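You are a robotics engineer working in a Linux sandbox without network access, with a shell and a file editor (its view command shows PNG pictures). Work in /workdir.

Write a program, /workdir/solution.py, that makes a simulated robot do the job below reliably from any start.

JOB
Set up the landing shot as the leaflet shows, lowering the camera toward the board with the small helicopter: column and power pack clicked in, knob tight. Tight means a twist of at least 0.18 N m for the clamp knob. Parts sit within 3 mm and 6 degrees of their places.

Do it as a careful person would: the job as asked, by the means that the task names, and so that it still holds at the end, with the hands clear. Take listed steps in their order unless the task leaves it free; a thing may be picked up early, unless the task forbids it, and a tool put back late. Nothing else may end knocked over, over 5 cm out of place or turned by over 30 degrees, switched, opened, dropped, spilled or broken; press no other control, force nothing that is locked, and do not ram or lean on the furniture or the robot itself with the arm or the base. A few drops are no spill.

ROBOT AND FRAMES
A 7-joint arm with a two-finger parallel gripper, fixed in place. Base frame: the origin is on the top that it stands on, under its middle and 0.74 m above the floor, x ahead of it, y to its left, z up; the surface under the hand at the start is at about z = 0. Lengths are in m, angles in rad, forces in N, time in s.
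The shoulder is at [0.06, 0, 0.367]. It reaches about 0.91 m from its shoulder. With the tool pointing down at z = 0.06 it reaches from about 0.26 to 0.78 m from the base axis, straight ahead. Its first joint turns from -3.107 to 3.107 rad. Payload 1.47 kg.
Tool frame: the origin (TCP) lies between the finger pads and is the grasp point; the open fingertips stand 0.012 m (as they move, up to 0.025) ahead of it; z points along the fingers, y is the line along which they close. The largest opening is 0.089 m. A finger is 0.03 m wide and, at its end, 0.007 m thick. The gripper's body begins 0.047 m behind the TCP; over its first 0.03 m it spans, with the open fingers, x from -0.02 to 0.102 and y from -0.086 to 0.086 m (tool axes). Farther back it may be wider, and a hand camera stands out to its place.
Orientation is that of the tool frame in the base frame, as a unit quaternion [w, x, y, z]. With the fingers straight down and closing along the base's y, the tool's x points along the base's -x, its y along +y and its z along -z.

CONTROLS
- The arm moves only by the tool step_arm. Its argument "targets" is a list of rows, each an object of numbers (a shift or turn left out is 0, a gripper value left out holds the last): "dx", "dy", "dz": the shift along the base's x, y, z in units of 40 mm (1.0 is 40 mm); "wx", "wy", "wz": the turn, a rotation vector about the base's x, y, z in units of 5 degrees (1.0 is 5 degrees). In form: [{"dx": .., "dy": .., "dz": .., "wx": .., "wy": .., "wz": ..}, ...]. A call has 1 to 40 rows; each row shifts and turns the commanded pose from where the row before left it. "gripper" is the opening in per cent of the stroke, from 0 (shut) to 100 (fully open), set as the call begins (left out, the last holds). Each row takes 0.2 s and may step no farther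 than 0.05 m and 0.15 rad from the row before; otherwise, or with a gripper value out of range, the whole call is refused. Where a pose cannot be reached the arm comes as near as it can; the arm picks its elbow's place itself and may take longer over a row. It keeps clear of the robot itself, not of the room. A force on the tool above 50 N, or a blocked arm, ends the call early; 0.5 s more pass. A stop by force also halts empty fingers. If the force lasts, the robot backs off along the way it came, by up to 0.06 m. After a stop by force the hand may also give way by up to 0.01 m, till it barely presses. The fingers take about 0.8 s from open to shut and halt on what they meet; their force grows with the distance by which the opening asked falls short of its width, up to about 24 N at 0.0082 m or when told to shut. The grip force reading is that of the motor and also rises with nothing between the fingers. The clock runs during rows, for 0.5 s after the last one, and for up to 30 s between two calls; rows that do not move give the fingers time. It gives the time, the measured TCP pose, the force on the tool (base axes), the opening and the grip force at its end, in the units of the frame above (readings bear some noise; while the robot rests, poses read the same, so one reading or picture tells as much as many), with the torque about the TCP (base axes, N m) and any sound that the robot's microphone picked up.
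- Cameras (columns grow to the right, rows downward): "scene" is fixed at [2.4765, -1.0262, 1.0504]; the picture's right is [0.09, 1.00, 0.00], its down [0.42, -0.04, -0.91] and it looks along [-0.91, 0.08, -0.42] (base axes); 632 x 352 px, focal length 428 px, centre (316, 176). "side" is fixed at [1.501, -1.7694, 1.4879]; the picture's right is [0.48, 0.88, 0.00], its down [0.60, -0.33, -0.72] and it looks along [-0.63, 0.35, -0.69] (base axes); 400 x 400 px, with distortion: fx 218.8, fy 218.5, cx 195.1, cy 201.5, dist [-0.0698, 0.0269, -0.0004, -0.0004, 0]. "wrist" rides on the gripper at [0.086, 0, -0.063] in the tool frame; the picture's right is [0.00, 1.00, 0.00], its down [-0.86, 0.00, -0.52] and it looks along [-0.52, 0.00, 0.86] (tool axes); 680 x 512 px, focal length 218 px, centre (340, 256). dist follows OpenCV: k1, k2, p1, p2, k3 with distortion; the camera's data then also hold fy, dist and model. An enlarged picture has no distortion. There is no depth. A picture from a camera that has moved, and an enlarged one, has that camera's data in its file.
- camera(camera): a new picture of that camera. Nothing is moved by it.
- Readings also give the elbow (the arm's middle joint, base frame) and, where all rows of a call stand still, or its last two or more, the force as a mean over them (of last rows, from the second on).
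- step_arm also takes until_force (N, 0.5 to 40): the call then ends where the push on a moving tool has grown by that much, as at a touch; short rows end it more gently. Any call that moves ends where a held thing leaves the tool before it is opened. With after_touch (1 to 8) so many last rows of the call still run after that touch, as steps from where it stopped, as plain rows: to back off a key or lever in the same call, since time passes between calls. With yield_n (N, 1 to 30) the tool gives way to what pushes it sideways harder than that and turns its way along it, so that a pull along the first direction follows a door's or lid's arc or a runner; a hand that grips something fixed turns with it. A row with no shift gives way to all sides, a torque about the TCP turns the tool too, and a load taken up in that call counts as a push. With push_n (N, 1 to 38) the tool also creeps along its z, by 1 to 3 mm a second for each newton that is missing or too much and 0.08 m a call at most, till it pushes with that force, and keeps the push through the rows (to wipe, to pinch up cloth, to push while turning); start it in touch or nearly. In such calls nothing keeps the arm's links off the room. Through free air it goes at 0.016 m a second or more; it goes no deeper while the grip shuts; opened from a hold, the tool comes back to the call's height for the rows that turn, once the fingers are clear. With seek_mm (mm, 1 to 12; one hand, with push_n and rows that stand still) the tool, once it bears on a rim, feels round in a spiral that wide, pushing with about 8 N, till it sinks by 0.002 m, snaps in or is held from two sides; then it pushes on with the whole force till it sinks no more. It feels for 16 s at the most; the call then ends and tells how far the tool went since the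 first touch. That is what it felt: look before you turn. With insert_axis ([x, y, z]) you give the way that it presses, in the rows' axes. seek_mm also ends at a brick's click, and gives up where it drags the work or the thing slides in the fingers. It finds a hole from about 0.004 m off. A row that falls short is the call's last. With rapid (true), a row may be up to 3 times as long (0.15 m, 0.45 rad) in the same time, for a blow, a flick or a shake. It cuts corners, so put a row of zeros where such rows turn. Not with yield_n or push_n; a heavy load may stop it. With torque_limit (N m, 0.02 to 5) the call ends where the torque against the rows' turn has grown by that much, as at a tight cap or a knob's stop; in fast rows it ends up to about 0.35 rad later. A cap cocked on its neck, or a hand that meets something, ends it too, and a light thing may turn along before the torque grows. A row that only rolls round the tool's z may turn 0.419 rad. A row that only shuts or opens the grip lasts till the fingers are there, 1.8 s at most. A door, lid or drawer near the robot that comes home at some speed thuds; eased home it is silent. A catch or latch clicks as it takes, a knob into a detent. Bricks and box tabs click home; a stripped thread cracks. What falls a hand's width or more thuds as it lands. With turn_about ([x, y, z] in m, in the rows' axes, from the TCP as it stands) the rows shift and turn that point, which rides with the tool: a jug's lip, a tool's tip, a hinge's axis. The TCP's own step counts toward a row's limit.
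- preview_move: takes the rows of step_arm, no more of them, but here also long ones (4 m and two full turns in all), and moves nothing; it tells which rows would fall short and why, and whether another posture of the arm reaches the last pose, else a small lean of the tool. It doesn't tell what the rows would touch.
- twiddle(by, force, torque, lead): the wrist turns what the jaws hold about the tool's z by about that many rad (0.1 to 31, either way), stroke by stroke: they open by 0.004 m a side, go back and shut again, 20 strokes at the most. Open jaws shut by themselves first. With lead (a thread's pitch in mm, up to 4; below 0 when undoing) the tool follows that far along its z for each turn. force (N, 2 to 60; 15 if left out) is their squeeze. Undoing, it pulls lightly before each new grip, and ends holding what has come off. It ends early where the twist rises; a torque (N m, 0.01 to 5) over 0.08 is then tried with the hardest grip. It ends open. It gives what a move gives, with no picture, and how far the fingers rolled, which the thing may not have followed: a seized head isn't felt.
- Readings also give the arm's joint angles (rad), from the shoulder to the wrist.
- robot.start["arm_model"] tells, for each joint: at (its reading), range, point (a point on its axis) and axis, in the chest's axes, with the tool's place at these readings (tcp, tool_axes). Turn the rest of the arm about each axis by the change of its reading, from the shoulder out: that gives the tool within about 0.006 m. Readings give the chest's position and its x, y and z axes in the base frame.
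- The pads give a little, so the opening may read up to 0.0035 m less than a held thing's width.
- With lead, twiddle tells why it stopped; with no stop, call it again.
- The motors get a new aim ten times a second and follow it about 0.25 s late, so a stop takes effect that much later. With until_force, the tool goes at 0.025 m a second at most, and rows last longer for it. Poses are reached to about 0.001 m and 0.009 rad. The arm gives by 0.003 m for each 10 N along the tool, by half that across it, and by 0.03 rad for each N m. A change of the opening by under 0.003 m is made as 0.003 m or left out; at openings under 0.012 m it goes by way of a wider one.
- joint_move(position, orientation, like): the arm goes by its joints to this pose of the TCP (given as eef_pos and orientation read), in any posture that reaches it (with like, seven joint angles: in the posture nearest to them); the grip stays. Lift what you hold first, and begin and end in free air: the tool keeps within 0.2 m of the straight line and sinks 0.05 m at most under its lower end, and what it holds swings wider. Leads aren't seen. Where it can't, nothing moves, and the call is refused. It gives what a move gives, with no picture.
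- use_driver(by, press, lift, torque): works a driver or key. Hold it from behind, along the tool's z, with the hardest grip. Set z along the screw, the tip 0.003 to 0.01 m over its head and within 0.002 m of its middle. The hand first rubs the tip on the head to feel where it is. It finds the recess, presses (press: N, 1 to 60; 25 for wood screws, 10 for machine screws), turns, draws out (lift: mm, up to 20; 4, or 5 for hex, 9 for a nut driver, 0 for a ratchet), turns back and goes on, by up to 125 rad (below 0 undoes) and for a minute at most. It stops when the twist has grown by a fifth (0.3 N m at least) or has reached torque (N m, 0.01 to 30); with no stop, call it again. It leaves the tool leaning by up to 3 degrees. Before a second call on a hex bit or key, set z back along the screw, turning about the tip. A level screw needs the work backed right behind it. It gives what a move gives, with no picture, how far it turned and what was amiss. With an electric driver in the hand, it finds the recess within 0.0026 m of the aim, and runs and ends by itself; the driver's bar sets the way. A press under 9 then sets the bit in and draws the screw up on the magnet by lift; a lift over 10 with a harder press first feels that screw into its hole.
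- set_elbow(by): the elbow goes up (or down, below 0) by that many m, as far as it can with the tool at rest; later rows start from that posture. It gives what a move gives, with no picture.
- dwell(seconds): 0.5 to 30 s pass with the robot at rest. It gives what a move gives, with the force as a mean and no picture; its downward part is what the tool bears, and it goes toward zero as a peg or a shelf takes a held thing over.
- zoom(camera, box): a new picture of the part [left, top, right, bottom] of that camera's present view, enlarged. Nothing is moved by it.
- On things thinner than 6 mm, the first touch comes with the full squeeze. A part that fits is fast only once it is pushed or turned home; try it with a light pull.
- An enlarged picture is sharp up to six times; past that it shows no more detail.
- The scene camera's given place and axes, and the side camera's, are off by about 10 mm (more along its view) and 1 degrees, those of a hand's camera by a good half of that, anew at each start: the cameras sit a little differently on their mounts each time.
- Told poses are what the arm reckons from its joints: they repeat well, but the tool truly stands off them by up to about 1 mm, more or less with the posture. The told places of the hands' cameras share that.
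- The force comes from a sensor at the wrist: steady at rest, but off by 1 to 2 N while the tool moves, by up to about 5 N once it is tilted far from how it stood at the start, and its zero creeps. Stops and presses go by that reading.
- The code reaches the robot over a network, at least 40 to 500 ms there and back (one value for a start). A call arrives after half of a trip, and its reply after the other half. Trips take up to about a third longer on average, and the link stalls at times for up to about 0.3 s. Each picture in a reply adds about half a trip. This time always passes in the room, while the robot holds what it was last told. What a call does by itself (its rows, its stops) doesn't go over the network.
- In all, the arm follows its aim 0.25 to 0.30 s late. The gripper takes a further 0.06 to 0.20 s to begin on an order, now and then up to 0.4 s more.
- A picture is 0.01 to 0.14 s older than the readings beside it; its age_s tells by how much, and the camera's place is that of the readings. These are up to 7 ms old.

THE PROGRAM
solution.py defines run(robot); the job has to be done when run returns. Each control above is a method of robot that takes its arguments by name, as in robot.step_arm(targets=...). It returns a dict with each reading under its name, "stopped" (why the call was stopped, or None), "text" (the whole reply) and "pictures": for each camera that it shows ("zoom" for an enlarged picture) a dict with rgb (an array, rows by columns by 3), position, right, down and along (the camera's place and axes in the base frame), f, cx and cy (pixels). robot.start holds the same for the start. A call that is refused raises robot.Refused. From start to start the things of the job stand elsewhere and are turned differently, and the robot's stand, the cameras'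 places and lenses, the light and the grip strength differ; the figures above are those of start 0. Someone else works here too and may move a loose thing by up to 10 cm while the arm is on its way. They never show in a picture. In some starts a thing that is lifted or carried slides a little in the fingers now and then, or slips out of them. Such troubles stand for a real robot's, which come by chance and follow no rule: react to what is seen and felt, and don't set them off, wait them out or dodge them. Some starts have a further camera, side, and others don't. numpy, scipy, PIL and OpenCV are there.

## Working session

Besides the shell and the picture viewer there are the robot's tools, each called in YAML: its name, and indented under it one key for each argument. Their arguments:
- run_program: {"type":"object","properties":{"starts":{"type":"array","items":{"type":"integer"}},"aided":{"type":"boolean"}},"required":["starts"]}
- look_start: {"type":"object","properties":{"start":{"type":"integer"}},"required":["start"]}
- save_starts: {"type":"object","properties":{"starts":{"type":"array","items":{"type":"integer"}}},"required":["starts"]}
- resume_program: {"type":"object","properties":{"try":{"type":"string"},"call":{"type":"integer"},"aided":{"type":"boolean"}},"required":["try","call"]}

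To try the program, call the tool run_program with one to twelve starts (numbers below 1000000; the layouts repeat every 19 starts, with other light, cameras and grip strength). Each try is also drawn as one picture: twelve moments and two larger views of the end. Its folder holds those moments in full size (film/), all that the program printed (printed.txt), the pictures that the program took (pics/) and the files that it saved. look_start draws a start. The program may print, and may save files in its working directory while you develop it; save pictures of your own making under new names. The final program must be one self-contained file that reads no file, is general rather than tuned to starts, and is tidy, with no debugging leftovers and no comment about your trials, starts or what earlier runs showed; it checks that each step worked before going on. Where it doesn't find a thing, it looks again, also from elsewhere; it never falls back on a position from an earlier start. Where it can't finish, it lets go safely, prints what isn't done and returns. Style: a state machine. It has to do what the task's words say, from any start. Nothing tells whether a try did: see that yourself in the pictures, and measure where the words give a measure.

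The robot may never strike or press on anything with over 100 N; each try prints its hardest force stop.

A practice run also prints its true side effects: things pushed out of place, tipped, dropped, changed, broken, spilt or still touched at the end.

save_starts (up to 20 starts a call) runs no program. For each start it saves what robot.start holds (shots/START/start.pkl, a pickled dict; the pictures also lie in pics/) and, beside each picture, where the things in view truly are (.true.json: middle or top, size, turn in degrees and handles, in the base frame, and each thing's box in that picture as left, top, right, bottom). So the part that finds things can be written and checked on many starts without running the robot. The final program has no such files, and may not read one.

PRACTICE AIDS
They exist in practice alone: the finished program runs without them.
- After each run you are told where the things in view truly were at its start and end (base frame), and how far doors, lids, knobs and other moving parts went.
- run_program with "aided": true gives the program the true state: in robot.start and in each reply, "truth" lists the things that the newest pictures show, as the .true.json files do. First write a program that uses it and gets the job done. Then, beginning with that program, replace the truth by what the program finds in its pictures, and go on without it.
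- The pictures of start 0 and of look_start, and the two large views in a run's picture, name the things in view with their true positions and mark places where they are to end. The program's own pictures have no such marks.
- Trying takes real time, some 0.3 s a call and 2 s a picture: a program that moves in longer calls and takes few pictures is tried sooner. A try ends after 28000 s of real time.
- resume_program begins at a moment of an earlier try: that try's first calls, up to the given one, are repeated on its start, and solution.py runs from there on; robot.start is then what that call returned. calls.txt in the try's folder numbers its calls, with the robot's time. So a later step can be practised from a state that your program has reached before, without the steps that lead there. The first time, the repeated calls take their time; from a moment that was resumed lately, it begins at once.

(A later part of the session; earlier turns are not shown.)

```bash
cd /workdir; cat src/20_parts.py src/30_vision.py
```

```text
# --------------------------------------------------------------- the parts
ROUND = 24


class Grip:
    """Two opposite sides for the pads, given in mm: the closing axis, their distance and points between them
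    (or pairs of facing points on them), of which the pads must cover a share with a margin."""

    def __init__(self, axis, width, points, share=0.3, margin=3.):
        self.axis, self.width, self.share, self.margin = np.array(axis, float), width / 1000, share, margin / 1000
        self.points = np.reshape(points, (len(points), -1, 3))[::1 + len(points) // 80] / 1000


def patch(xs, ys, zs):
    """A grid of points over these three spans."""
    return list(itertools.product(*(np.linspace(a, b, 1 + int((b - a) / 2.5)) for a, b in (xs, ys, zs))))


class Part:
    """A part's model and what the leaflet asks of it.

    Its frame is at the middle of its foot. It sits at the offset seat from the part that bears it (or
    from the board), goes in by depth, looks the same in folds turns about its z and has its weight (N)
    at balance. Lengths are given in mm.
    """

    def __init__(self, name, shape, boxes, grips, colour, seat, depth, folds, weight, balance, bearer=None, blur=0.2):
        self.name, self.shape, self.boxes, self.grips, self.colour = name, shape, boxes, grips, colour
        self.seat, self.depth, self.bearer = shift(*np.array(seat) / 1000), depth / 1000, bearer
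        self.folds, self.weight, self.balance = folds, weight, np.array(balance) / 1000
        self.twins = np.array([flat(0, 0, 2 * np.pi * k / folds) for k in range(folds)])
        cells = np.unique(np.round(shape.points / 0.008), axis=0, return_index=True)[1]
        self.spheres = np.column_stack([shape.points[cells], np.full(len(cells), 0.002)])
        self.stances, self.rests, self.blur = self.find_stances(0.0015), self.find_stances(-0.0035), blur / 1000

    def find_stances(self, least):
        """The poses on a table with its balance point this far within its foot: upright, then the steadiest."""
        v, found = self.shape.v - self.balance, []
        for normal in np.unique(np.round(ConvexHull(v).equations[:, :3], 4), axis=0):
            R = Rot.align_vectors([-UP], [normal])[0].as_matrix()
            points = v @ R.T
            foot = ConvexHull(points[points[:, 2] < points[:, 2].min() + 0.0004, :2], qhull_options='QJ')
            found.append((-foot.equations[:, 2].max(), R))
        kept = [np.eye(3)]
        for margin, R in sorted(found, key=lambda entry: -entry[0]):
            if margin > least and all((self.twins[:, :3, :3] @ R[2] @ other[2]).max() < 0.96 for other in kept):
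                kept.append(R)
        return [self.set_on_table(R) for R in kept]

    def set_on_table(self, R):
        """The pose with this attitude in which it touches the table, with its balance point over the origin."""
        return frame(R, (*-R[:2] @ self.balance, -(self.shape.v @ R[2]).min()))

    def turned_like(self, T, like):
        """Of the poses that look the same as T, the one nearest to like."""
        yaw, step = yaw_of(inv(T) @ like), 2 * np.pi / self.folds
        return T @ flat(0, 0, yaw if self.folds == ROUND else step * round(yaw / step))


def boulder(name, corners, colour, crater):
    """A boulder is gripped where its outermost points face each other, with the pads well past both."""
    shape, grips = Shape(lump(corners, core=(0, 0, 14)), crease=3), []
    points = 1000 * shape.points
    for rise, count in ((0, 18), (0.4, 9), (-0.4, 9), (0.8, 6), (-0.8, 6), (1.2, 3), (-1.2, 3), (np.pi / 2, 1)):
        for axis in (turn(0, 0, k * np.pi / count) @ turn(0, rise, 0)[:, 0] for k in range(count)):
            along = points @ axis
            near, far = points[along < along.min() + 1.5], points[along > along.max() - 1.5]
            pairs = np.array(list(itertools.product(near, far)))
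            pairs = pairs[unit(pairs[:, 1] - pairs[:, 0]) @ axis > 0.96]
            if len(pairs):
                grips.append(Grip(axis, np.ptp(along) - 1.5, pairs, share=0, margin=6.5))
    boxes = [box(*np.ptp(points[:, :2], axis=0), 0, points[:, 2].max())]
    return Part(name, shape, boxes, grips, colour, (*crater, GROUND), 7, 1, 0.8, (1, 0.5, 13))


def helicopter_shape():
    solids = [block(27.4, 27.4, 15, 40), post(4.8, 40, 65, n=12), block(29.5, 29.5, 65, 69.5)]
    for a, b in itertools.product((-1, 1), repeat=2):
        solids += [post(3.4, 0, 4, 24.1 * a, 24.1 * b, 12), rod((24.1 * a, 24.1 * b, 4), (17 * a, 17 * b, 35), 1.5)]
    blade = [(x, side * y, z) for x, y in ((5, 3.5), (20.6, 6.6), (62.7, 2.4)) for side in (-1, 1) for z in (-0.6, 0.6)]
    solids += [turned(lump(blade), 0, 0, yaw + half, to=(0, 0, z))
               for yaw, z in ((0.175, 48.8), (-0.175, 57.7)) for half in (0, np.pi)]
    return Shape(*solids, spacing=3., crease=1.)


def camera_shape():
    profile = [(44 - 6 * (1 - np.sin(a)), 3 * (1 - np.cos(a))) for a in np.arange(4) * np.pi / 6]
    rings = [(side, 33 + z) for side, z in profile] + [(side, 67 - z) for side, z in profile[::-1]]
    rim = [(38, 28, 67), (38, 28, 75), (33.6, 23.6, 75), (30.6, 20.6, 73.5), (30.6, 20.6, 67)]
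    return Shape(post(13.8, 0, 33), loft([rounded_square(side, max(side / 2 - 19, 0.2), z) for side, z in rings]),
                 loft([square(*ring) for ring in rim], hollow=True))


X, Y = (1, 0, 0), (0, 1, 0)
BLACK_BOULDER = boulder('black boulder', [
    (-5.7, -13.3, 0), (18.9, 0.4, 0), (1, -17.2, 0.4), (6.8, 10.3, 0.5), (17.5, -3.6, 0.5), (18.5, -3.1, 0.7),
    (-9.6, 13.2, 0.8), (17, 3.4, 1.3), (-1.1, -17.6, 1.9), (7.3, 10.9, 2.3), (-10, -10.3, 3.1), (-8.7, -12.5, 3.5),
    (-3.1, -16.9, 3.7), (-13, -5.2, 4), (-13.9, -8, 5.2), (-1.1, -18.5, 5.7), (19.5, 4.3, 6.7), (-16.3, 6, 6.8),
    (-16.5, 7.6, 8.1), (-18.5, -4.2, 8.7), (-4.8, -17.5, 9.2), (-15.1, -12.1, 10.1), (-20, 1.4, 10.5),
    (1.3, -18.6, 10.8), (-20.1, -6.9, 11), (-0.1, -18.8, 11), (-5.6, 15.1, 13.7), (-11.8, -16.3, 14.5),
    (-15.1, -14.1, 15.4), (-21.3, -8.5, 16), (-9.3, -17.6, 16.8), (-13.2, -14.8, 16.9), (-19.1, -10.6, 17.3),
    (-2.4, -18.4, 17.4), (-20.6, -6.7, 17.5), (-6.3, -16.6, 19.4), (5.4, -17.1, 20.5), (-3.6, 17.4, 20.8),
    (-17.4, 5.3, 21.8), (10, 16.3, 22.5), (-1.3, 17.5, 22.7), (5.6, -15.8, 23.1), (9.5, -14.2, 23.3), (-5, 16.7, 23.4),
    (20.5, 10.2, 24.4), (17.7, 11.3, 25.2), (6.8, 15.9, 25.4), (11.4, -12.5, 25.4), (20.6, 8.9, 25.5),
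    (-10.8, 11.2, 25.6), (18.3, 8.8, 26.9), (17.7, -7, 27.2), (18.5, 2.8, 29), (3.1, 11.5, 29.1), (18, -3.2, 30),
    (10.3, 8.1, 30.6)], 'dark', BLACK_CRATER)
WHITE_BOULDER = boulder('white boulder', [
    (-2.7, -4, 0), (2.2, 11.7, 0), (9.4, 10.6, 0), (4.8, 11.4, 0.4), (14.4, 6.3, 0.5), (19.2, -6.5, 0.5),
    (11.8, -13.2, 0.6), (11.6, 10, 0.7), (-17.2, 10.3, 0.8), (5.4, 14.1, 0.8), (14.5, -12.2, 0.8), (-12.8, -11, 0.9),
    (21, -1.9, 1), (15.3, 7.2, 1.5), (-5.1, -9.3, 3), (-19, 11.8, 4.3), (21.4, 1.5, 4.3), (-11.9, -13.9, 4.6),
    (21.2, 1.5, 4.7), (20.1, -7.2, 5.5), (9.7, 17.2, 5.6), (2.6, 16, 5.8), (3.7, 17.3, 6.3), (19, 5.3, 6.8),
    (-1.8, -18.2, 8.4), (-14.6, -10.4, 8.6), (3.4, -19, 9), (15.6, 15.7, 10.6), (13.6, -15.1, 11.1),
    (-16.8, 16.4, 12.2), (-20.8, 13.7, 13.3), (16.9, 14.8, 14.2), (-13.8, -8.2, 14.5), (-18.7, 16.1, 14.6),
    (17, -10.8, 15.7), (-16.8, -2.6, 15.8), (17.7, -9.5, 16.9), (17, -8.2, 19), (14.4, 8.6, 22.3), (14.2, 11.4, 22.5),
    (-19.6, 12.3, 23.3), (3, -12.1, 23.7), (12.1, 9.6, 24.2), (-18.2, 10.5, 25.3), (13.1, -5.5, 26.6),
    (-6.6, 11.6, 27), (-16.7, 11.6, 27.1), (-6.5, 11.3, 27.3), (13.6, -0.3, 27.5), (-10.9, 5.4, 27.7),
    (-13.4, 9, 28.1), (12.1, -4.7, 28.1), (-10.6, 9.1, 28.2), (1.7, -8.5, 28.4), (-6.2, 1.6, 29.9),
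    (3.3, -6.1, 30.8)], 'pale', WHITE_CRATER)
HELICOPTER = Part(
    'helicopter', helicopter_shape(),
    [box(55, 55, 0, 14), box(48, 48, 14, 26), box(42, 42, 26, 40), box(127, 27, 47, 59), box(29.5, 29.5, 40, 69.5)],
    [Grip(Y, 29.5, patch((-14, 14), (0, 0), (65, 69)), 0.7), Grip(X, 29.5, patch((0, 0), (-14, 14), (65, 69)), 0.7)],
    'dark', (*LANDING_RING, GROUND), 7, 2, 0.8, (0, 0, 35))
COLUMN = Part(
    'column', Shape(loft([square(33, 33, 0), square(36, 36, 1.5), square(36, 36, 43)]), block(22, 22, 43, 140),
                    block(14, 14, 140, 155), post(3.9, 155, 172, n=16)),
    [box(36, 36, 0, 43), box(22, 22, 43, 140), box(14, 14, 140, 172)],
    [Grip(X, 22, patch((0, 0), (-10, 10), (48, 138)), 0.6), Grip(X, 36, patch((0, 0), (-17, 17), (3, 42)), 0.2)],
    'pale', (*SOCKET, GROUND), 41, 4, 3.2, (0, 0, 57))
BRACKET = Part(
    'bracket', Shape(loft([square(s, s, z) for s, z in ((28.6, 0), (28.6, 18), (14.6, 18), (14.6, 0))], hollow=True),
                     block(17.7, 65.3, 0, 18, 0, -46.95),
                     tube([(27, 0), (27, 18), (22.5, 18), (20.4, 16), (20.4, 0)], 0, -105)),
    [box(28.6, 28.6, 0, 18), box(17.7, 70, 0, 18, 0, -47), drum(27, 0, 18, 0, -105)],
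    [Grip(X, 28.6, patch((0, 0), (-14, 14), (1, 17))), Grip(X, 17.7, patch((0, 0), (-76, -16), (1, 17))),
     Grip(UP, 18, patch((-8, 8), (-76, -16), (9, 9))),
     *(Grip(turn(0, 0, yaw)[:, 0], 54, patch((0, 0), (-105, -105), (1, 17)), 0.5) for yaw in (-0.65, 0, 0.65))],
    'blue', (0, 0, 140), 32, 1, 0.6, (0, -58, 9), COLUMN)
KNOB = Part(
    'knob', Shape(tube([(16, 0), (16, 18), (4.3, 18), (4.3, 0)])), [drum(16, 0, 18)],
    [Grip(X, 32, patch((0, 0), (0, 0), (1, 17))), Grip(UP, 18, patch((-11, 11), (-11, 11), (9, 9)))],
    'red', (0, 0, 18), 14, ROUND, 0.4, (0, 0, 9), BRACKET)
LAMP = Part(
    'lamp', Shape(tube([(19.5, 0), (19.5, 22.5), (26, 22.5), (26, 34), (16.45, 34), (14.4, 32.4), (14.4, 0)])),
    [drum(19.5, 0, 22), drum(26, 22, 34)],
    [Grip(X, 52, patch((0, 0), (0, 0), (23.5, 33.5)), 0.4), Grip(X, 39, patch((0, 0), (0, 0), (1, 22)), 0.5)],
    'pale', (0, -105, -4), 22, ROUND, 0.3, (0, 0, 22), BRACKET)
CAMERA = Part(
    'camera', camera_shape(), [drum(13.8, 0, 33), box(44, 44, 33, 67), box(38, 28, 67, 75)],
    [Grip(X, 44, patch((0, 0), (-19, 19), (36, 64))), Grip(Y, 44, patch((-19, 19), (0, 0), (36, 64)))],
    'dark', (0, 0, 2), 32, 2, 0.9, (0, 0, 42), LAMP)
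PACK = Part(
    'power pack', Shape(loft([square(27, 17, 0), square(30, 20, 1.5), square(30, 20, 26)]), spacing=1.2),
    [box(30, 20, 0, 26)],
    [Grip(X, 30, patch((0, 0), (-9, 9), (2, 25))), Grip(Y, 20, patch((-14, 14), (0, 0), (2, 25))),
     Grip(UP, 26, patch((-13, 13), (-8, 8), (13, 13)))],
    'yellow', (0, 0, 66.5), 8.5, 2, 0.3, (0, 0, 13), CAMERA)
BOULDERS = [BLACK_BOULDER, WHITE_BOULDER]
SCENERY = [*BOULDERS, HELICOPTER]
PARTS = [*SCENERY, COLUMN, BRACKET, KNOB, LAMP, CAMERA, PACK]

# ------------------------------------------------------------------ vision
def sort_colours(rgb, tone):
    """The table's tone (taken from the picture where it shows enough), and masks of the colours judged by it."""
    log = np.log(cv2.GaussianBlur(rgb.astype(np.float32), (0, 0), 0.8) + 6)
    tones = np.dstack([log[..., 0] - log[..., 1], log[..., 2] - log[..., 1], log[..., 1]])
    usual, spread = ((-0.33, -0.12, 5.), (0.19, 0.18, 0.8)) if tone is None else (tone, (0.07, 0.07, 0.5))
    green = (np.abs(tones - usual) < spread).all(2)
    tone = np.median(tones[green], axis=0) if green.mean() > 0.04 else np.array(usual)
    red, blue, light = np.moveaxis(tones - tone, 2, 0)
    grey = (red > 0.1) & (red < 0.44) & (blue > -0.08) & (blue < 0.28)
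    yellow = (blue < -0.4) & (red + 0.5 * blue < 0.27)
    return tone, {'table': (np.abs(red + 0.05) < 0.14) & (np.abs(blue) < 0.14) & (light > -1.2),
                  'pale': grey & (light > -0.55), 'dark': grey & (light < -0.2) | (red < 0.44) & (light < -1.2),
                  'blue': (blue > 0.3) & (red < 0.15), 'red': (red > 0.65) & (blue > -0.22), 'yellow': yellow,
                  'sand': (red > 0.5) & (blue < -0.28) & ~yellow}


class View:
    """One picture of the hand camera, with the pose of the tool and of the camera in the tool."""

    def __init__(self, picture, tool, mount, width, tone=None):
        self.rgb, self.f, self.c = picture['rgb'], picture['f'], np.array([picture['cx'], picture['cy']]) - 0.5
        self.tool, self.pose, self.hand = tool, tool @ mount, (hand_shape(width), tool)
        self.size = np.array(self.rgb.shape[1::-1])
        self.smooth = cv2.GaussianBlur(np.log(self.rgb.astype(np.float32) + 25), (0, 0), 0.9)
        self.tone, self.colours = sort_colours(self.rgb, tone)

    def pixels(self, local):
        return self.f * local[..., :2] / np.maximum(local[..., 2:], 1e-3) + self.c

    def project(self, points):
        return self.pixels(apply(inv(self.pose), points))

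    def contains(self, uv, border=3):
        return ((uv > border) & (uv < self.size - 1 - border)).all(-1)

    def pixel_size(self, point):
        return apply(inv(self.pose), point)[2] / self.f

    def on_level(self, uv, z):
        """Where the rays through these pixels meet the level z."""
        uv = np.atleast_2d(uv)
        rays = np.column_stack([(uv - self.c) / self.f, np.ones(len(uv))]) @ self.pose[:3, :3].T
        return self.pose[:3, 3] + rays * ((z - self.pose[2, 3]) / np.minimum(rays[:, 2], -1e-6))[:, None]

    def outline(self, bodies, grow=0):
        """The pixels that the (shape, pose) bodies cover, each of their pieces taken as convex."""
        mask = np.zeros(self.rgb.shape[:2], np.uint8)
        for shape, T in bodies:
            local = apply(inv(self.pose) @ T, shape.v)
            for piece in shape.pieces:
                front, back = local[piece][local[piece, 2] >= 0.01], local[piece][local[piece, 2] < 0.01]
                if len(front):
                    share = (front[:, None, 2:] - 0.01) / (front[:, None, 2:] - back[:, 2:])
                    cuts = (front[:, None] + share * (back - front[:, None])).reshape(-1, 3)
                    uv = np.clip(self.pixels(np.vstack([front, cuts])), -30000, 30000)
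                    cv2.fillConvexPoly(mask, cv2.convexHull(np.round(uv).astype(np.int32)), 1)
        return cv2.dilate(mask, np.ones((2 * grow + 1,) * 2, np.uint8)) > 0

    def hidden(self, points, bodies):
        """Which points lie behind a face of one of the (shape, pose) bodies."""
        out = np.zeros(len(points), bool)
        if not len(points):
            return out
        to_camera = inv(self.pose)
        local = apply(to_camera, points)
        rays, seen = unit(local), self.pixels(local)
        for shape, T in bodies:
            tri = apply(to_camera @ T, shape.v)[shape.triangles]
            uv = self.pixels(tri)
            normal = np.cross(tri[:, 1] - tri[:, 0], tri[:, 2] - tri[:, 0])
            depth = (normal * tri[:, 0]).sum(1)
            use = (depth < 0) & (uv.max(1) > seen.min(0)).all(1) & (uv.min(1) < seen.max(0)).all(1)
            if use.any():
                tri, normal, depth = tri[use], normal[use], depth[use]
                inside = np.ones((len(points), len(tri)), bool)
                for k in range(3):
                    inside &= rays @ np.cross(tri[:, k], tri[:, k - 1]).T >= 0
                i, j = np.nonzero(inside)
                reach = depth[j] / np.minimum((rays[i] * normal[j]).sum(1), -1e-15)
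                out[i[reach < norm(local[i]) - 0.0008]] = True
        return out

    def visible_edges(self, shape, T, others=()):
        """Indices of the edge samples that show as outline or crease."""
        eye = unit(apply(inv(T), self.pose[:3, 3]) - shape.points)
        f1, f2 = (shape.n1 * eye).sum(1) > 0, (shape.n2 * eye).sum(1) > 0
        local = apply(inv(self.pose) @ T, shape.points)
        use = ((f1 != f2) | (shape.sharp & f1)) & (local[:, 2] > 0.02) & self.contains(self.pixels(local))
        idx = np.nonzero(use & (np.abs((shape.along * eye).sum(1)) < 0.97))[0]
        return idx[~self.hidden(apply(T, shape.points[idx]), [(shape, T), self.hand, *others])]

    def edge_matches(self, shape, T, idx, reach):
        """For each sample its normal, and the three strongest edges across it: their places and weights."""
        uv = self.project(apply(T, shape.points[idx]))
        tangent = unit(self.project(apply(T, shape.points[idx] + 1e-4 * shape.along[idx])) - uv)
        normal = tangent[:, ::-1] * [1, -1]
        colour = 0
        for side in (-2, 0, 2):
            grid = (uv + side * tangent)[:, None] + np.arange(-reach - 1, reach + 2)[:, None] * normal[:, None]
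            colour = colour + cv2.remap(self.smooth, grid.astype(np.float32), None, cv2.INTER_LINEAR,
                                        borderMode=cv2.BORDER_REPLICATE)
        change = (colour[:, 2:] - colour[:, :-2]) / 6
        grey = change.mean(2, keepdims=True)
        g = np.sqrt(grey[..., 0] ** 2 + 3 * ((change - grey) ** 2).mean(2))
        left, mid, right = g[:, :-2], g[:, 1:-1], g[:, 2:]
        peak = np.where((mid >= left) & (mid > right), mid, 0)
        fine = np.arange(1 - reach, reach) + 0.5 * (left - right) / np.minimum(left - 2 * mid + right, -1e-9)
        best = np.argsort(-peak, 1)[:, :3]
        strength = np.take_along_axis(peak, best, 1)
        offset = np.where(strength > 0, np.take_along_axis(fine, best, 1), 1e3)
        return normal, (uv * normal).sum(1, keepdims=True) + offset, strength ** 2 / (strength ** 2 + 0.025 ** 2)


def fit(shape, guess, views, sigma, slack, others=(), pivot=None, blur=0.00015):
    """Move a shape from its guessed pose onto the edges in the views.

    sigma is the prior spread of the three shifts and turns about the pivot frame (by default the
    shape's middle, with the base's axes), slack how far off an edge may be at first and blur how
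    true the shape is. Gives the pose and the share of the shape's edges that were found.
    """
    if pivot is None:
        pivot = shift(*apply(guess, shape.middle))
    rest, x, sigma = inv(pivot) @ guess, np.zeros(6), np.maximum(sigma, 1e-6)
    support, T = 0., guess
    sizes = [max(view.pixel_size(apply(guess, shape.middle)), 1e-5) for view in views]
    for stage in np.geomspace(slack, min(slack, 4 * blur), 5):
        J, D, W, S = [], [], [], []
        nudged = np.array([pivot @ twist(x + step) @ rest for step in np.vstack([np.zeros(6), 1e-5 * np.eye(6)])])
        for view, size in zip(views, sizes):
            idx = view.visible_edges(shape, T, others)
            if len(idx):
                reach = int(np.clip(stage / size, 4, 60))
                normal, places, weights = view.edge_matches(shape, T, idx, reach)
                across = (view.project(apply(nudged, shape.points[idx])) * normal).sum(2)
                J.append((across[1:] - across[0]).T / 1e-5)
                D.append(places - across[0][:, None])
                W.append(weights)
                S.append(np.tile([reach / 2, max(0.8, reach / 6, blur / size)], (len(idx), 1)))
        if sum(map(len, J)) < 12:
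            return guess, 0.
        J, D, W, S = map(np.vstack, (J, D, W, S))
        step = np.zeros(6)
        for mix in np.linspace(0, 1, 8):
            spread = S[:, :1] ** (1 - mix) * S[:, 1:] ** mix
            d = D - (J @ step)[:, None]
            near = W * np.exp(-0.5 * (d / spread) ** 2)
            w = near / (near.sum(1, keepdims=True) + 0.1) * W / (3 * S[:, 1:]) ** 2
            H = J.T @ (J * w.sum(1, keepdims=True)) + np.diag(sigma ** -2.)
            step += np.linalg.solve(H, J.T @ (w * d).sum(1) - (x + step) / sigma ** 2)
        x += step
        T = pivot @ twist(x) @ rest
        support = (W * np.exp(-0.25 * (d / spread) ** 2)).max(1).mean()
    return T, float(support)


def on_table(spread, yaw_spread):
    """The prior of a thing that can slide and turn, but not rise or tilt."""
    return np.array([spread, spread, 0.0003, 0.001, 0.001, yaw_spread])


def calibrate(views, seen, board):
    """The camera's pose in the tool, the board's pose and how far the views of the board disagree with both."""
    corners = BOARD.v[:16]
    wanted = [apply(inv(view.pose) @ T, corners) for view, T in zip(views, seen)]

    def poses(x):
        return CAMERA_IN_TOOL @ twist(x[:6]), flat(*board[:2, 3] + x[6:8], yaw_of(board) + x[8])

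    def misses(x):
        mount, T = poses(x)
        gaps = [apply(inv(view.tool @ mount) @ T, corners) - want for view, want in zip(views, wanted)]
        return np.r_[np.ravel(gaps), 0.02 * x[:6]]

    best = least_squares(misses, np.zeros(9), x_scale=0.01)
    return *poses(best.x), np.sqrt(np.mean(best.fun ** 2))
```

```bash
cd /workdir; cat dev/lib.py | head -80; cat dev/log.py; ls runs | tail -12
```

```text
import glob as _g
for _f in sorted(_g.glob('/workdir/src/*.py')): exec(compile(open(_f).read(),_f,'exec'))
import pickle, json, glob, time, sys, os
np.set_printoptions(precision=4,suppress=True,linewidth=200)
def show(name,rgb): cv2.imwrite(name,np.ascontiguousarray(rgb[...,::-1]))
def draw(view, bodies, others=(), im=None, col=(255,0,255)):
    im=view.rgb.copy() if im is None else im
    for shape,T in bodies:
        idx=view.visible_edges(shape,T,[b for b in list(bodies)+list(others) if b[0] is not shape])
        for u,v in view.project(apply(T,shape.points[idx])):
            cv2.circle(im,(int(u*16),int(v*16)),int(16*.8),col,-1,cv2.LINE_AA,4)
    return im
def label(im,s):
    im=np.ascontiguousarray(im); cv2.putText(im,str(s),(4,22),0,.7,(0,0,0),4); cv2.putText(im,str(s),(4,22),0,.7,(255,255,0),2); return im
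def grid(ims,cols,sc=1,name='/workdir/pics/m.png'):
    ims=[cv2.resize(i,None,fx=sc,fy=sc,interpolation=cv2.INTER_AREA) for i in ims]
    while len(ims)%cols: ims.append(ims[0]*0)
    show(name,np.vstack([np.hstack(ims[i:i+cols]) for i in range(0,len(ims),cols)]))
def start_of(s): return pickle.load(open(f'/workdir/shots/{s}/start.pkl','rb'))
def truth_of(s):
    T={}
    for f in glob.glob(f'/workdir/shots/{s}/pics/*.true.json'):
        for t in json.load(open(f))['things']: T[t['name']]=t
    return T
class FakeRobot:
    def __init__(s,st): s.start=st
def ldv(f,mount=None):
    p=pickle.load(open(f,'rb')); p['rgb']=cv2.imdecode(p['png'],1)
    v=View(p,p['tool'],p['mount'] if mount is None else mount,p['width']); v.p=p
    tr=p.get('truth') or []
    if isinstance(tr,dict): tr=tr['things']
    v.truth={t['name']:t for t in tr}
    return v
NAMES={'black boulder':BLACK_BOULDER,'white boulder':WHITE_BOULDER,'small helicopter':HELICOPTER,'column':COLUMN,'camera bracket':BRACKET,'clamp knob':KNOB,'ring lamp':LAMP,'descent camera':CAMERA,'power pack':PACK}
def true_pose(t):
    p=NAMES[t['name']]; R=turn(0,0,np.radians(t['yaw']))
    if t['tilt']>45: R=R@(turn(0,np.radians(t['tilt']),0) if p is COLUMN else turn(-np.radians(t['tilt']),0,0))
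    mid=p.shape.middle*[1,1,1] if 'boulder' not in p.name else np.array([0,0,.015])
    return frame(R,t['centre'])@shift(*-mid)
class _U(pickle.Unpickler):
    def persistent_load(s,n): return next(p for p in PARTS if p.name==n)
def ldstate(f): return _U(open(glob.glob(f)[0],'rb')).load()
def ldv2(f):
    p=pickle.load(open(glob.glob(f)[0],'rb')); p['rgb']=cv2.imdecode(p['png'],1)
    v=View(p,p['tool'],p['mount'],p['width'],p['tone']); v.truth={NAMES[t['name']]:t for t in p['truth']}; v.name=os.path.basename(f)[:-4]; return v


# ---- dev logging
import pickle, time, functools, io, sys, traceback
np.set_printoptions(precision=1,suppress=True,linewidth=200)
DEV=dict(resume=None,stop=None,calls=0,t=0,truth={},n=0,state='')
NAMES={'black boulder':BLACK_BOULDER,'white boulder':WHITE_BOULDER,'small helicopter':HELICOPTER,'column':COLUMN,'camera bracket':BRACKET,'clamp knob':KNOB,'ring lamp':LAMP,'descent camera':CAMERA,'power pack':PACK}
_trace=open('trace.txt','w')
def log(*a): print(*a,file=_trace,flush=True)
def mm(v): return np.round(1000*np.asarray(v),1)
def dg(v): return np.round(np.degrees(v),1)
_call=Arm.call
def _c(self,control,**k):
    DEV['calls']+=1
    try: r=_call(self,control,**k)
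    except Trouble as e: DEV['calls']-=1; log('   REFUSED',e,str(k)[:400],'from',self.q.tolist()); raise
    if control=='joint_move': log('   #%d'%DEV['calls'],'swing',mm(r['eef_pos']),np.round(r['joint angles'],2).tolist(),'off',round(np.abs(np.array(r['joint angles'])-k['like']).max(),2))
    tr=r.get('truth')
    if tr:
        for t in (tr['things'] if isinstance(tr,dict) else tr):
            if t['name'] in NAMES: DEV['truth'][NAMES[t['name']]]=t
    if 'time_s' in r: DEV['t']=r['time_s']
    if 'eef_pos' in r and control not in('joint_move',) or r.get('stopped'):
        rows=k.get('targets',[]); tot=[40*sum(x.get(a,0) for x in rows) for a in('dx','dy','dz')]
        opt={a:(round(b,3) if isinstance(b,float) else b) for a,b in k.items() if a not in('targets','position','orientation','like')}
        known=('time_s','eef_pos','orientation','contact_force','ft_torque','width','finger_force','joint angles','elbow','chest','joints allow','mean force','truth','stops so far')
        extra=' | '.join(l for l in r['text'].split('\n') if not l.startswith(known))[:400].replace('the force on the tool changed by as much as was asked; the commanded pose now lies on the row\'s line, as far along as the tool got','touch')
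        log('   #%d'%DEV['calls'],control,len(rows),np.array(tot),opt or '','->',mm(r['eef_pos']),'F',np.array(r.get('mean force',r['contact_force'])),'T',mm(r['ft_torque']),'w',mm(r['width']),extra)
    return r
Arm.call=_c
def draw(view,bodies,others=()):
    im=view.rgb.copy()
    for shape,T in bodies:
        idx=view.visible_edges(shape,T,[b for b in list(bodies)+list(others) if b[0] is not shape])
        for u,v in view.project(apply(T,shape.points[idx])): cv2.circle(im,(int(u*16),int(v*16)),16,(255,0,255),-1,cv2.LINE_AA,4)
    return im
_look=Arm.look
def _l(self,*a,**k):
    v=_look(self,*a,**k); DEV['n']+=1; DEV['view']=v; DEV['drawn']=[]
    v.name='v%03d_%s'%(DEV['n'],DEV['state'])
    pickle.dump(dict(png=cv2.imencode('.jpg',v.rgb,[1,97])[1],f=v.f,cx=v.c[0]+.5,cy=v.c[1]+.5,tool=v.tool,mount=self.mount,width=self.width,tone=v.tone,truth=list(DEV['truth'].values())),open(v.name+'.pkl','wb'))
    return v
Arm.look=_l
def overlay(shape,T):
    v=DEV['view']; DEV['drawn'].append((shape,T)); cv2.imwrite(v.name+'.jpg',draw(v,DEV['drawn'])[...,::-1])
_fit=fit
def fit(*a,**k):
    r=_fit(*a,**k); DEV['fit']=r; DEV.setdefault('sup',[]).append(round(r[1],2)); return r
_locate=locate
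def locate(part,*a,**k):
    T,r=_locate(part,*a,**k); t=DEV['truth'].get(part)
    log('  locate',DEV['view'].name,part.name,round(r,2),'' if T is None or not t else 'err %s %s'%(mm(apply(T,part.shape.middle)-t['centre']),dg(yaw_of(flat(0,0,-np.radians(t['yaw']))@T)) if t['tilt']<5 else 'tilt %d/%d'%(dg(np.arccos(np.clip(T[2,2],-1,1))),t['tilt'])))
    if r>POSSIBLE: overlay(part.shape,T)
    return T,r
_mh=Spotter.measure_held
def _m(self,view,*a,**k):
    p=self.pilot; old=p.arm.pose@p.in_hand; DEV['sup']=[]
    try: r=_mh(self,view,*a,**k)
    finally:
        new=p.arm.pose@p.in_hand; t=DEV['truth'].get(p.held)
        log('  held',view.name,'sup',DEV['sup'][0],max(DEV['sup']),len(DEV['sup']),'change',mm(new[:3,3]-old[:3,3]),dg(rotation_between(old,new)),'' if not t else 'err %s %s'%(mm(apply(new,p.held.shape.middle)-t['centre']),dg(yaw_of(flat(0,0,-np.radians(t['yaw']))@new)) if t['tilt']<5 else ''))
        overlay(p.held.shape,new)
    return r
Spotter.measure_held=_m
_ms=Spotter.measure_seat
def _s(self,part,view,*a,**k):
    old=self.scene.home(part)
    try: r=_ms(self,part,view,*a,**k)
    finally: overlay(BOARD_CLOSE if part.bearer is None else part.bearer.shape,DEV['fit'][0])
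    log('  seat',view.name,'sup',DEV['sup'][-1],'' if r is None else 'change %s %s'%(mm(r[:3,3]-old[:3,3]),dg(rotation_between(old,r))[2]))
    return r
Spotter.measure_seat=_s
_mp=Spotter.measure_placed
def _p(self,parts,*a,**k):
    DEV['sup']=[]; r=_mp(self,parts,*a,**k); sc=self.scene
    for p,s in zip(parts,DEV['sup'][-len(parts):]):
        t=DEV['truth'].get(p); T=sc.parts.get(p)
        if T is None or p.bearer not in (None,*sc.parts): log('  placed',p.name,s,'LOST'); continue
        h=sc.home(p)
        log('  placed',p.name,s,'off',mm(T[:3,3]-h[:3,3]),dg(rotation_between(h,T)),'' if not t else 'err %s %s tilt %s'%(mm(apply(T,p.shape.middle)-t['centre']),dg(yaw_of(flat(0,0,-np.radians(t['yaw']))@T)),t['tilt']))
    if T is not None: overlay(p.shape,T)
    return r
Spotter.measure_placed=_p
_lo=Pilot.lower
def _lw(self,*a,**k):
    r=_lo(self,*a,**k); log('  left',mm(r)); return r
Pilot.lower=_lw
class _P(pickle.Pickler):
    def persistent_id(s,o): return o.name if isinstance(o,Part) else None
class _U(pickle.Unpickler):
    def persistent_load(s,n): return next(p for p in PARTS if p.name==n)
def _state(job):
    return dict(job={k:v for k,v in vars(job).items() if k not in('robot','scene','pilot','arm','spotter','grasps')},scene=vars(job.scene),
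        pilot={k:v for k,v in vars(job.pilot).items() if k not in('arm','planner','scene')},arm=dict(mount=job.arm.mount,tone=job.arm.tone,focal=job.arm.focal,clicks=job.arm.clicks,q=job.arm.q,aim=job.arm.aim,pose=job.arm.pose,width=job.arm.width))
class Halt(BaseException): pass
def _wrap(f):
    @functools.wraps(f)
    def g(job):
        part=job.part.name.replace(' ','-') if job.part else ''
        DEV['state']=f.__name__+'_'+part
        _P(open('s%03d_%s.pk'%(DEV['calls'],DEV['state']),'wb')).dump(_state(job))
        log('==',DEV['state'],'t',DEV['t'],'call',DEV['calls'],'cpu',round(time.process_time()))
        if DEV['stop'] and DEV['state'].startswith(DEV['stop']): raise Halt
        try: return f(job)
        except Trouble as e: log('  TROUBLE',e); raise
    return g
for _n in 'find_board calibrate find_leaflet survey choose approach pick carry set_down align seat click tighten press release check inspect recover give_up'.split():
    if hasattr(Job,_n): setattr(Job,_n,_wrap(getattr(Job,_n)))
def run(robot):
    job=Job(robot); state=job.find_board
    if DEV['resume']:
        name,data=DEV['resume']; import base64,zlib
        s=_U(io.BytesIO(zlib.decompress(base64.b64decode(data)))).load()
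        vars(job).update(s['job']); vars(job.scene).update(s['scene']); vars(job.pilot).update(s['pilot']); vars(job.arm).update({k:v for k,v in s['arm'].items() if k not in('q','pose','width','aim') or k=='aim' and norm(v[:3,3]-job.arm.pose[:3,3])<.002})
        DEV['calls']=int(name[1:].split('_')[0]); state=getattr(job,'_'.join(name.split('_')[1:-1]))
    try: job.run(state)
    except Halt: print('halted')
    except Exception: log(traceback.format_exc()); raise
    print('end t',DEV['t'],'calls',DEV['calls'],'cpu',round(time.process_time()),'troubles',job.troubles)
029_start11
029_start12
029_start13
029_start9
030_start0
030_start1
030_start11
030_start14
030_start15
030_start16
030_start17
030_start18
```

```bash
cd /workdir; grep -nE "locate|TROUBLE|placed|left |STATE|state" runs/030_start15/trace.txt | sed -n '1,400p' | cut -c1-170 | awk 'NR>60' | head -70
```

```text
394:  locate v097_approach_camera camera 0.6 err [ 0.5 -0.7  0. ] 0.2
397:  locate v098_pick_camera camera 0.67 err [-0.1 -0.4  0.2] -179.8
401:   #308 step_arm 8 [ 0.   0.  86.5]  -> [615.3 190.6 135.9] F [-0.4 -0.5  0. ] T [ 60. -50.  20.] w 4.8 stopped in row 7: the held thing left the tool; the commanded 
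402:  TROUBLE the arm was stopped: stopped in row 7: the held thing left the tool; the commanded pose is now the measured one
407:  locate v100_survey_camera camera 0.69 err [-0.9 -1.2  0.7] tilt 89/90
412:  locate v103_survey_camera camera 0.58 err [-0.4 -0.6 -0. ] tilt 88/90
417:  locate v105_approach_camera camera 0.61 err [-9.1 21.7  0.5] tilt 88/90
424:  locate v107_approach_camera camera 0.75 err [ 1.2 -2.2  1.5] tilt 89/90
431:  locate v109_approach_camera camera 0.62 err [-8.1 22.6  2.3] tilt 89/90
436:  locate v111_approach_camera camera 0.72 err [-0.1  0.2  1.5] tilt 90/90
441:  locate v113_approach_camera camera 0.61 err [-8.9 22.3  1.3] tilt 90/90
448:  locate v115_approach_camera camera 0.76 err [ 0.8 -1.9  1.3] tilt 90/90
455:  locate v117_approach_camera camera 0.62 err [-9.3 22.3  1.1] tilt 90/90
462:  locate v119_approach_camera camera 0.77 err [ 0.3 -2.2  0.7] tilt 90/90
469:  locate v121_approach_camera camera 0.61 err [-9.6 21.8  0.5] tilt 90/90
476:  locate v123_approach_camera camera 0.73 err [ 1.  -1.9  1.1] tilt 90/90
483:  locate v125_approach_camera camera 0.62 err [-9.4 22.2  1.1] tilt 90/90
```

```bash
cd /workdir; cat dev/sub.py; cat src/50_motion.py
```

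```text
def sub(f,a,b,n=1):
    f='/workdir/src/'+f if not f.startswith('/') else f
    s=open(f).read(); assert s.count(a)==n,(f,a,s.count(a)); open(f,'w').write(s.replace(a,b))

# -------------------------------------------------------------- kinematics
class Kinematics:
    """Forward and inverse kinematics for many poses at once, from the robot's own arm model."""

    def __init__(self, start):
        model, chest = start['arm_model'], np.array(start['chest position'])
        self.at = np.array(model['at'])
        self.lo, self.hi = np.array(model['range']).T
        self.point, self.axis = np.array(model['point']) + chest, unit(np.array(model['axis']))
        self.tool = frame(Rot.from_matrix(np.array(model['tool_axes']).T).as_matrix(), model['tcp'] + chest)
        self.cross = np.cross(np.eye(3), self.axis[:, None])
        self.bends = np.linspace(3.1, 0.42, 60)
        span = self.forward(np.outer(self.bends, np.eye(7)[3]))[1][:, 4] - self.point[1]
        self.spans, self.leans = norm(span), np.arctan2(span[:, 0], span[:, 2])

    def forward(self, q):
        """Tool poses, points on the joints' axes and those axes for rows of joint angles."""
        d = np.atleast_2d(q) - self.at
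        R, t = np.broadcast_to(np.eye(3), (len(d), 3, 3)), np.zeros((len(d), 3))
        points, axes = np.empty((2, len(d), 7, 3))
        sin, versine = np.sin(d)[..., None, None], 1 - np.cos(d)[..., None, None]
        for j, K in enumerate(self.cross):
            points[:, j], axes[:, j] = R @ self.point[j] + t, R @ self.axis[j]
            R = R @ (np.eye(3) + sin[:, j] * K + versine[:, j] * (K @ K))
            t = points[:, j] - R @ self.point[j]
        T = np.tile(np.eye(4), (len(d), 1, 1))
        T[:, :3, :3], T[:, :3, 3] = R, t
        return T @ self.tool, points, axes

    def inverse(self, goals, q, rounds=20, margin=0.06):
        """Damped least squares from the seeds q; gives the angles and which rows reached their goal."""
        lo, hi = self.lo + margin, self.hi - margin
        q = np.clip(np.atleast_2d(q), lo, hi)
        goals, live = np.broadcast_to(goals, (len(q), 4, 4)), np.arange(len(q))
        for _ in range(rounds):
            T, points, axes = self.forward(q[live])
            spin = Rot.from_matrix(goals[live, :3, :3] @ T[:, :3, :3].transpose(0, 2, 1)).as_rotvec()
            miss = np.hstack([goals[live, :3, 3] - T[:, :3, 3], 0.3 * spin])
            J = np.concatenate([np.cross(axes, T[:, None, :3, 3] - points), 0.3 * axes], 2).transpose(0, 2, 1)
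            off = norm(miss) > 2e-4
            live, miss, J = live[off], miss[off], J[off]
            if not len(live):
                break
            size = norm(miss)[:, None]
            miss, damping = miss * np.minimum(1, 0.12 / size), (1e-5 + 0.02 * np.minimum(size, 0.1))[..., None]
            for _ in range(2):
                Jt = J.transpose(0, 2, 1)
                dq = (Jt @ np.linalg.solve(J @ Jt + damping * np.eye(6), miss[..., None]))[..., 0]
                J = J * ~(((q[live] <= lo) & (dq < 0)) | ((q[live] >= hi) & (dq > 0)))[:, None]
            q[live] = np.clip(q[live] + dq, lo, hi)
        return q, ~np.isin(np.arange(len(q)), live)

    def seeds(self, goals):
        """For each goal, rough postures with the elbow up or to a side and the wrist either way."""
        out = []
        span = apply(goals, (0, 0, -0.247)) - self.point[1]
        reach = np.hypot(span[:, 0], span[:, 1])
        span[:, :2] *= (1 - 0.04 / np.maximum(reach, 0.08))[:, None]
        for swing in (0, 0.7, -0.7):
            q = np.zeros((len(goals), 7))
            q[:, 2], q[:, 3] = swing, np.interp(norm(span), self.spans, self.bends)
            q[:, 1] = np.arctan2(norm(span[:, :2]), span[:, 2]) - np.interp(norm(span), self.spans, self.leans)
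            wrist = self.forward(q)[1][:, 4] - self.point[1]
            q[:, 0] = np.arctan2(span[:, 1], span[:, 0]) - np.arctan2(wrist[:, 1], wrist[:, 0])
            M = self.forward(q)[0][:, :3, :3].transpose(0, 2, 1) @ goals[:, :3, :3]
            for way in (1, -1):
                q[:, 4] = np.arctan2(-way * M[:, 1, 2], -way * M[:, 0, 2])
                q[:, 5] = way * np.arccos(np.clip(M[:, 2, 2], -1, 1))
                q[:, 6] = np.arctan2(-way * M[:, 2, 1], way * M[:, 2, 0])
                out.append(q.copy())
        return np.stack(out, 1)

    def strain(self, q):
        """How awkward postures are: near the joints' ends, stretched out or with the elbow swung aside."""
        room = np.minimum(q - self.lo, self.hi - q)
        return ((np.maximum(0, 1 - room / 0.45) ** 2).sum(-1) + np.maximum(0, 1.1 - q[..., 3])
                + 0.15 * np.abs(q[..., 2]) + 0.05 * np.abs(q[..., 4]) + 0.3 * (q[..., 5] < 0.25))


# ---------------------------------------------------------------- planning
def clearance(spheres, boxes):
    """The least gap between each set of spheres (..., n, 4) and the boxes, up to 0.05."""
    points, radii = spheres[..., :3].reshape(-1, 3), spheres[..., 3].ravel()
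    gap = np.full(len(points), 0.05)
    for T, half, rounded in boxes:
        span = np.abs(T[:3, :3]) @ half + 0.05
        near = np.nonzero(np.abs(points[:, 0] - T[0, 3]) - radii < span[0])[0]
        near = near[(np.abs(points[near, 1:] - T[1:3, 3]) - radii[near, None] < span[1:]).all(1)]
        if len(near):
            local = np.abs((points[near] - T[:3, 3]) @ T[:3, :3])
            out = np.column_stack([norm(local[:, :2]) - half[0], local[:, 2] - half[2]]) if rounded else local - half
            gap[near] = np.minimum(gap[near], norm(np.maximum(out, 0)) + np.minimum(out.max(1), 0) - radii[near])
    return gap.reshape(spheres.shape[:-1]).min(-1)


def lowest(T, spheres):
    """The height of the lowest point of spheres that ride on one pose or on each of a stack of poses."""
    return (T[..., 2, :3] @ spheres[:, :3].T - spheres[:, 3]).min(-1) + T[..., 2, 3]


def placed(T, boxes):
    return [(T @ pose, half, rounded) for pose, half, rounded in boxes]


def carried(T, spheres):
    """Spheres (n, 4) carried by one pose or by each of a stack of poses."""
    centres = apply(T, spheres[:, :3])
    return np.concatenate([centres, np.broadcast_to(spheres[:, 3:], centres.shape[:-1] + (1,))], -1)


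class Planner:
    """Finds clear postures and clear ways between them."""

    def __init__(self, start):
        self.kin = Kinematics(start)
        self.random = np.random.default_rng(0)

    def gaps(self, q, boxes, load=None):
        """For rows of joint angles, the least gap of the arm's links and of the spheres riding on the tool."""
        T, points, axes = self.kin.forward(q)
        shoulder, elbow, wrist, flange = points[:, 1], points[:, 3], points[:, 4], T[:, :3, 3] - 0.247 * T[:, :3, 2]
        links = [(wrist - s * axes[:, 4], r) for s, r in ((0, 0.062), (0.07, 0.068), (0.15, 0.066), (0.23, 0.066))]
        links += [(wrist + s * axes[:, 5], 0.052) for s in (-0.04, 0.04)]
        links += [((wrist + flange) / 2, 0.056), (elbow, 0.1), (elbow / 2 + (wrist - 0.23 * axes[:, 4]) / 2, 0.075)]
        spheres = np.stack([np.column_stack([centre, np.full(len(T), r)]) for centre, r in links], 1)
        gap = np.minimum(clearance(spheres, boxes), (spheres[..., 2] - spheres[..., 3]).min(1))
        if load is not None:
            spheres = carried(T, load)
            gap = np.minimum(gap, clearance(spheres, boxes))
            for share in (0.3, 0.65, 1):
                upper_arm = shoulder + share * (elbow - shoulder)
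                gap = np.minimum(gap, (norm(spheres[..., :3] - upper_arm[:, None]) - spheres[..., 3]).min(1) - 0.085)
        return gap

    def postures(self, tracks, boxes, near=None):
        """For each track of tool poses (n, k, 4, 4), the best posture at its first pose from which the
        arm follows all of it with its links clear, and that posture's cost (infinite without one)."""
        seeds = self.kin.seeds(tracks[:, -1])
        if near is not None:
            seeds = np.concatenate([seeds, np.broadcast_to(near, (len(seeds), 1, 7))], 1)
        n, m = seeds.shape[:2]
        q, cost, live = seeds.reshape(-1, 7), np.zeros(n * m), np.arange(n * m)
        for k in reversed(range(tracks.shape[1])):
            if len(live):
                new, good = self.kin.inverse(tracks[live // m, k], q[live])
                if k < tracks.shape[1] - 1:
                    good &= np.abs(new - q[live]).max(1) < 0.9
                gap = self.gaps(new, boxes)
                cost[live] = np.maximum(cost[live], self.kin.strain(new) + np.maximum(0, 1 - gap / 0.04))
                q[live] = new
                live = live[good & (gap > 0.005)]
        if near is not None:
            cost += 0.04 * np.abs(q - near).sum(1)
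        cost = np.where(np.isin(np.arange(n * m), live), cost, np.inf).reshape(n, m)
        best = cost.argmin(1)
        return q.reshape(n, m, 7)[np.arange(n), best], cost.min(1)

    def route(self, start, goal, boxes, load, floor, low):
        """Joint waypoints from start to goal that keep the load above a floor (and if it can be, low),
        and everything well clear."""
        for headroom, margin in [(0.045, 0.03), (0.1, 0.03)] * low + [(1, 0.035), (1, 0.022), (1, 0.012)]:
            way = self.search(start, goal, boxes, load, floor, headroom, margin)
            if way is not None:
                return way
        raise Trouble('no clear way for the arm')

    def search(self, start, goal, boxes, load, floor, headroom, margin):
        """Grow trees from both ends till they meet, clear by a margin that narrows only close to the ends."""
        ends = np.array([start, goal])
        room = np.minimum(self.gaps(ends, boxes, load) - 0.003, margin)
        heights = lowest(self.kin.forward(ends)[0], load)
        floor, ceiling = min(floor, *heights) - 0.01, max(heights) + headroom
        weights = np.array([1, 1, 0.7, 0.7, 0.4, 0.4, 0.2])

        def clear_share(a, b):
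            q = np.linspace(a, b, int(norm((b - a) * weights) / 0.025) + 2)
            away = norm((q[:, None] - ends) * weights)
            height = lowest(self.kin.forward(q)[0], load)
            clear = self.gaps(q, boxes, load) > np.minimum((room + 0.06 * away).min(1), margin)
            clear &= (floor < height) & (height < ceiling)
            return 1 if clear.all() else (clear.argmin() - 1) / len(q)

        if clear_share(start, goal) == 1:
            return [goal]
        trees = [[(start, None)], [(goal, None)]]
        first = [(q, height + rise) for rise in (0.035, 0.08, 0.16, 0.26) for q, height in zip(ends, heights)]
        for attempt in range(400):
            if first:
                q, height = first.pop(0)
            else:
                q = start + self.random.uniform(-0.1, 1.1) * (goal - start)
                q += self.random.normal(size=7) * min(0.1 + 0.01 * attempt, 0.8)
                height = self.random.uniform(floor + 0.01, min(ceiling, max(heights) + 0.25))
            T = self.kin.forward(q)[0][0]
            aim, links = self.kin.inverse(shift(0, 0, height - lowest(T, load)) @ T, q)[0][0], []
            for tree in trees:
                nearest = sorted(tree, key=lambda node: norm((node[0] - aim) * weights))[:2]
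                share, parent = max(((clear_share(node[0], aim), node) for node in nearest), key=lambda way: way[0])
                if share == 1:
                    tree.append((aim, parent))
                    links.append(parent)
                elif share > 0.1 and attempt > 30:
                    tree.append((parent[0] + 0.7 * share * (aim - parent[0]), parent))
            if len(links) == 2:
                way = self.ancestry(links[0])[::-1] + [aim] + self.ancestry(links[1])
                short = [0]
                while short[-1] < len(way) - 1:
                    here = short[-1]
                    ahead = range(len(way) - 1, here + 1, -1)
                    short.append(next((k for k in ahead if clear_share(way[here], way[k]) == 1), here + 1))
                return [way[k] for k in short[1:]]
        return None

    @staticmethod
    def ancestry(node):
        return [node[0]] + (Planner.ancestry(node[1]) if node[1] is not None else [])


# --------------------------------------------------------------- the robot
ROW_KEYS, ROW_UNITS = ('dx', 'dy', 'dz', 'wx', 'wy', 'wz'), np.repeat([0.04, np.radians(5)], 3)


class Arm:
    """The robot's controls in terms of poses, and its latest readings."""

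    def __init__(self, robot):
        self.robot, self.mount, self.tone, self.clicks = robot, CAMERA_IN_TOOL, None, 0
        self.focal = None
        self.read(robot.start)

    def read(self, reply):
        w, x, y, z = reply['orientation']
        self.pose = frame(Rot.from_quat([x, y, z, w]).as_matrix(), reply['eef_pos'])
        self.q, self.width = np.array(reply['joint angles']), reply['width']
        self.force = np.array(reply.get('mean force', reply['contact_force']))
        self.stopped = reply['stopped']
        self.clicks += 'snap' in str(reply.get('heard'))
        self.aim = self.pose

    def call(self, control, **arguments):
        try:
            return getattr(self.robot, control)(**arguments)
        except self.robot.Refused as refusal:
            raise Refusal(str(refusal))

    @staticmethod
    def rows(move, spin, step):
        count = int(max(1, np.ceil(norm(move) / step), np.ceil(norm(spin) / 0.1)))
        return [dict(zip(ROW_KEYS, (np.r_[move, spin] / ROW_UNITS / count).tolist()))] * count

    def step(self, rows, **options):
        """Run rows, and keep track of the commanded pose, about which the tool's own scatters."""
        for first in range(0, len(rows), 40):
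            aim, some = self.aim, rows[first:first + 40]
            self.read(self.call('step_arm', targets=some, **options))
            if self.stopped:
                return False
            total = np.array([sum(row.get(key, 0) for row in some) for key in ROW_KEYS]) * ROW_UNITS
            aim = frame(turn(*total[3:]) @ aim[:3, :3], aim[:3, 3] + total[:3])
            miss = np.r_[self.pose[:3, 3] - aim[:3, 3], rotation_between(aim, self.pose)]
            if norm(miss[:3]) < 0.005 and 'push_n' not in options:
                miss *= 0.25 * total.any()
                self.aim = frame(turn(*miss[3:]) @ aim[:3, :3], aim[:3, 3] + miss[:3])
        return True

    def move_by(self, move, spin=(0, 0, 0), step=0.02, **options):
        """A straight move; tells whether it ran to its end."""
        return self.step(self.rows(move, spin, step), **options)

    def move_to(self, T, step=0.02, **options):
        return self.move_by(T[:3, 3] - self.aim[:3, 3], rotation_between(self.aim, T), step, **options)

    def go_to(self, T, step=0.02, **options):
        """A straight move through what should be free air."""
        if not self.move_to(T, step, **options):
            raise Trouble(f'the arm was stopped: {self.stopped}')

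    def can_move_to(self, T):
        rows = self.rows(T[:3, 3] - self.pose[:3, 3], rotation_between(self.pose, T), 0.02)
        return 'fall short' not in self.call('preview_move', targets=rows[:40])['text']

    def swing_to(self, T, q):
        x, y, z, w = Rot.from_matrix(T[:3, :3]).as_quat().tolist()
        self.read(self.call('joint_move', position=T[:3, 3].tolist(), orientation=[w, x, y, z], like=q.tolist()))
        if self.stopped:
            raise Trouble(f'the arm was stopped: {self.stopped}')
        self.aim = T

    def set_opening(self, width):
        if width == 0 or abs(width - self.width) > 0.002:
            self.step([{}], gripper=float(np.clip(100 * width / STROKE, 0, 100)))

    def rest(self):
        """Stand still for a moment; gives the mean force."""
        self.step([{}] * 3)
        return self.force

    def look(self, points=None, border=0.008):
        """A picture of the hand camera; with points, enlarged to them and a border round them."""
        if points is not None:
            local = apply(inv(self.pose @ self.mount), points)
            depth = np.maximum(local[:, 2:], 0.02)
            uv = self.focal * local[:, :2] / depth + (340, 256)
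            low, high = (uv - self.focal * border / depth).min(0), (uv + self.focal * border / depth).max(0)
            half = max(57, *((high - low) / 2 * (1, 4 / 3))) * np.array([1, 0.753])
            if half[0] < 310:
                middle = np.clip((low + high) / 2, half, (680, 512) - half)
                reply = self.call('zoom', camera='wrist', box=np.r_[middle - half, middle + half].astype(int).tolist())
                return View(reply['pictures']['zoom'], self.pose, self.mount, self.width, self.tone)
        view = View(self.call('camera', camera='wrist')['pictures']['wrist'], self.pose, self.mount, self.width)
        self.focal, self.tone = view.f, view.tone
        return view
```

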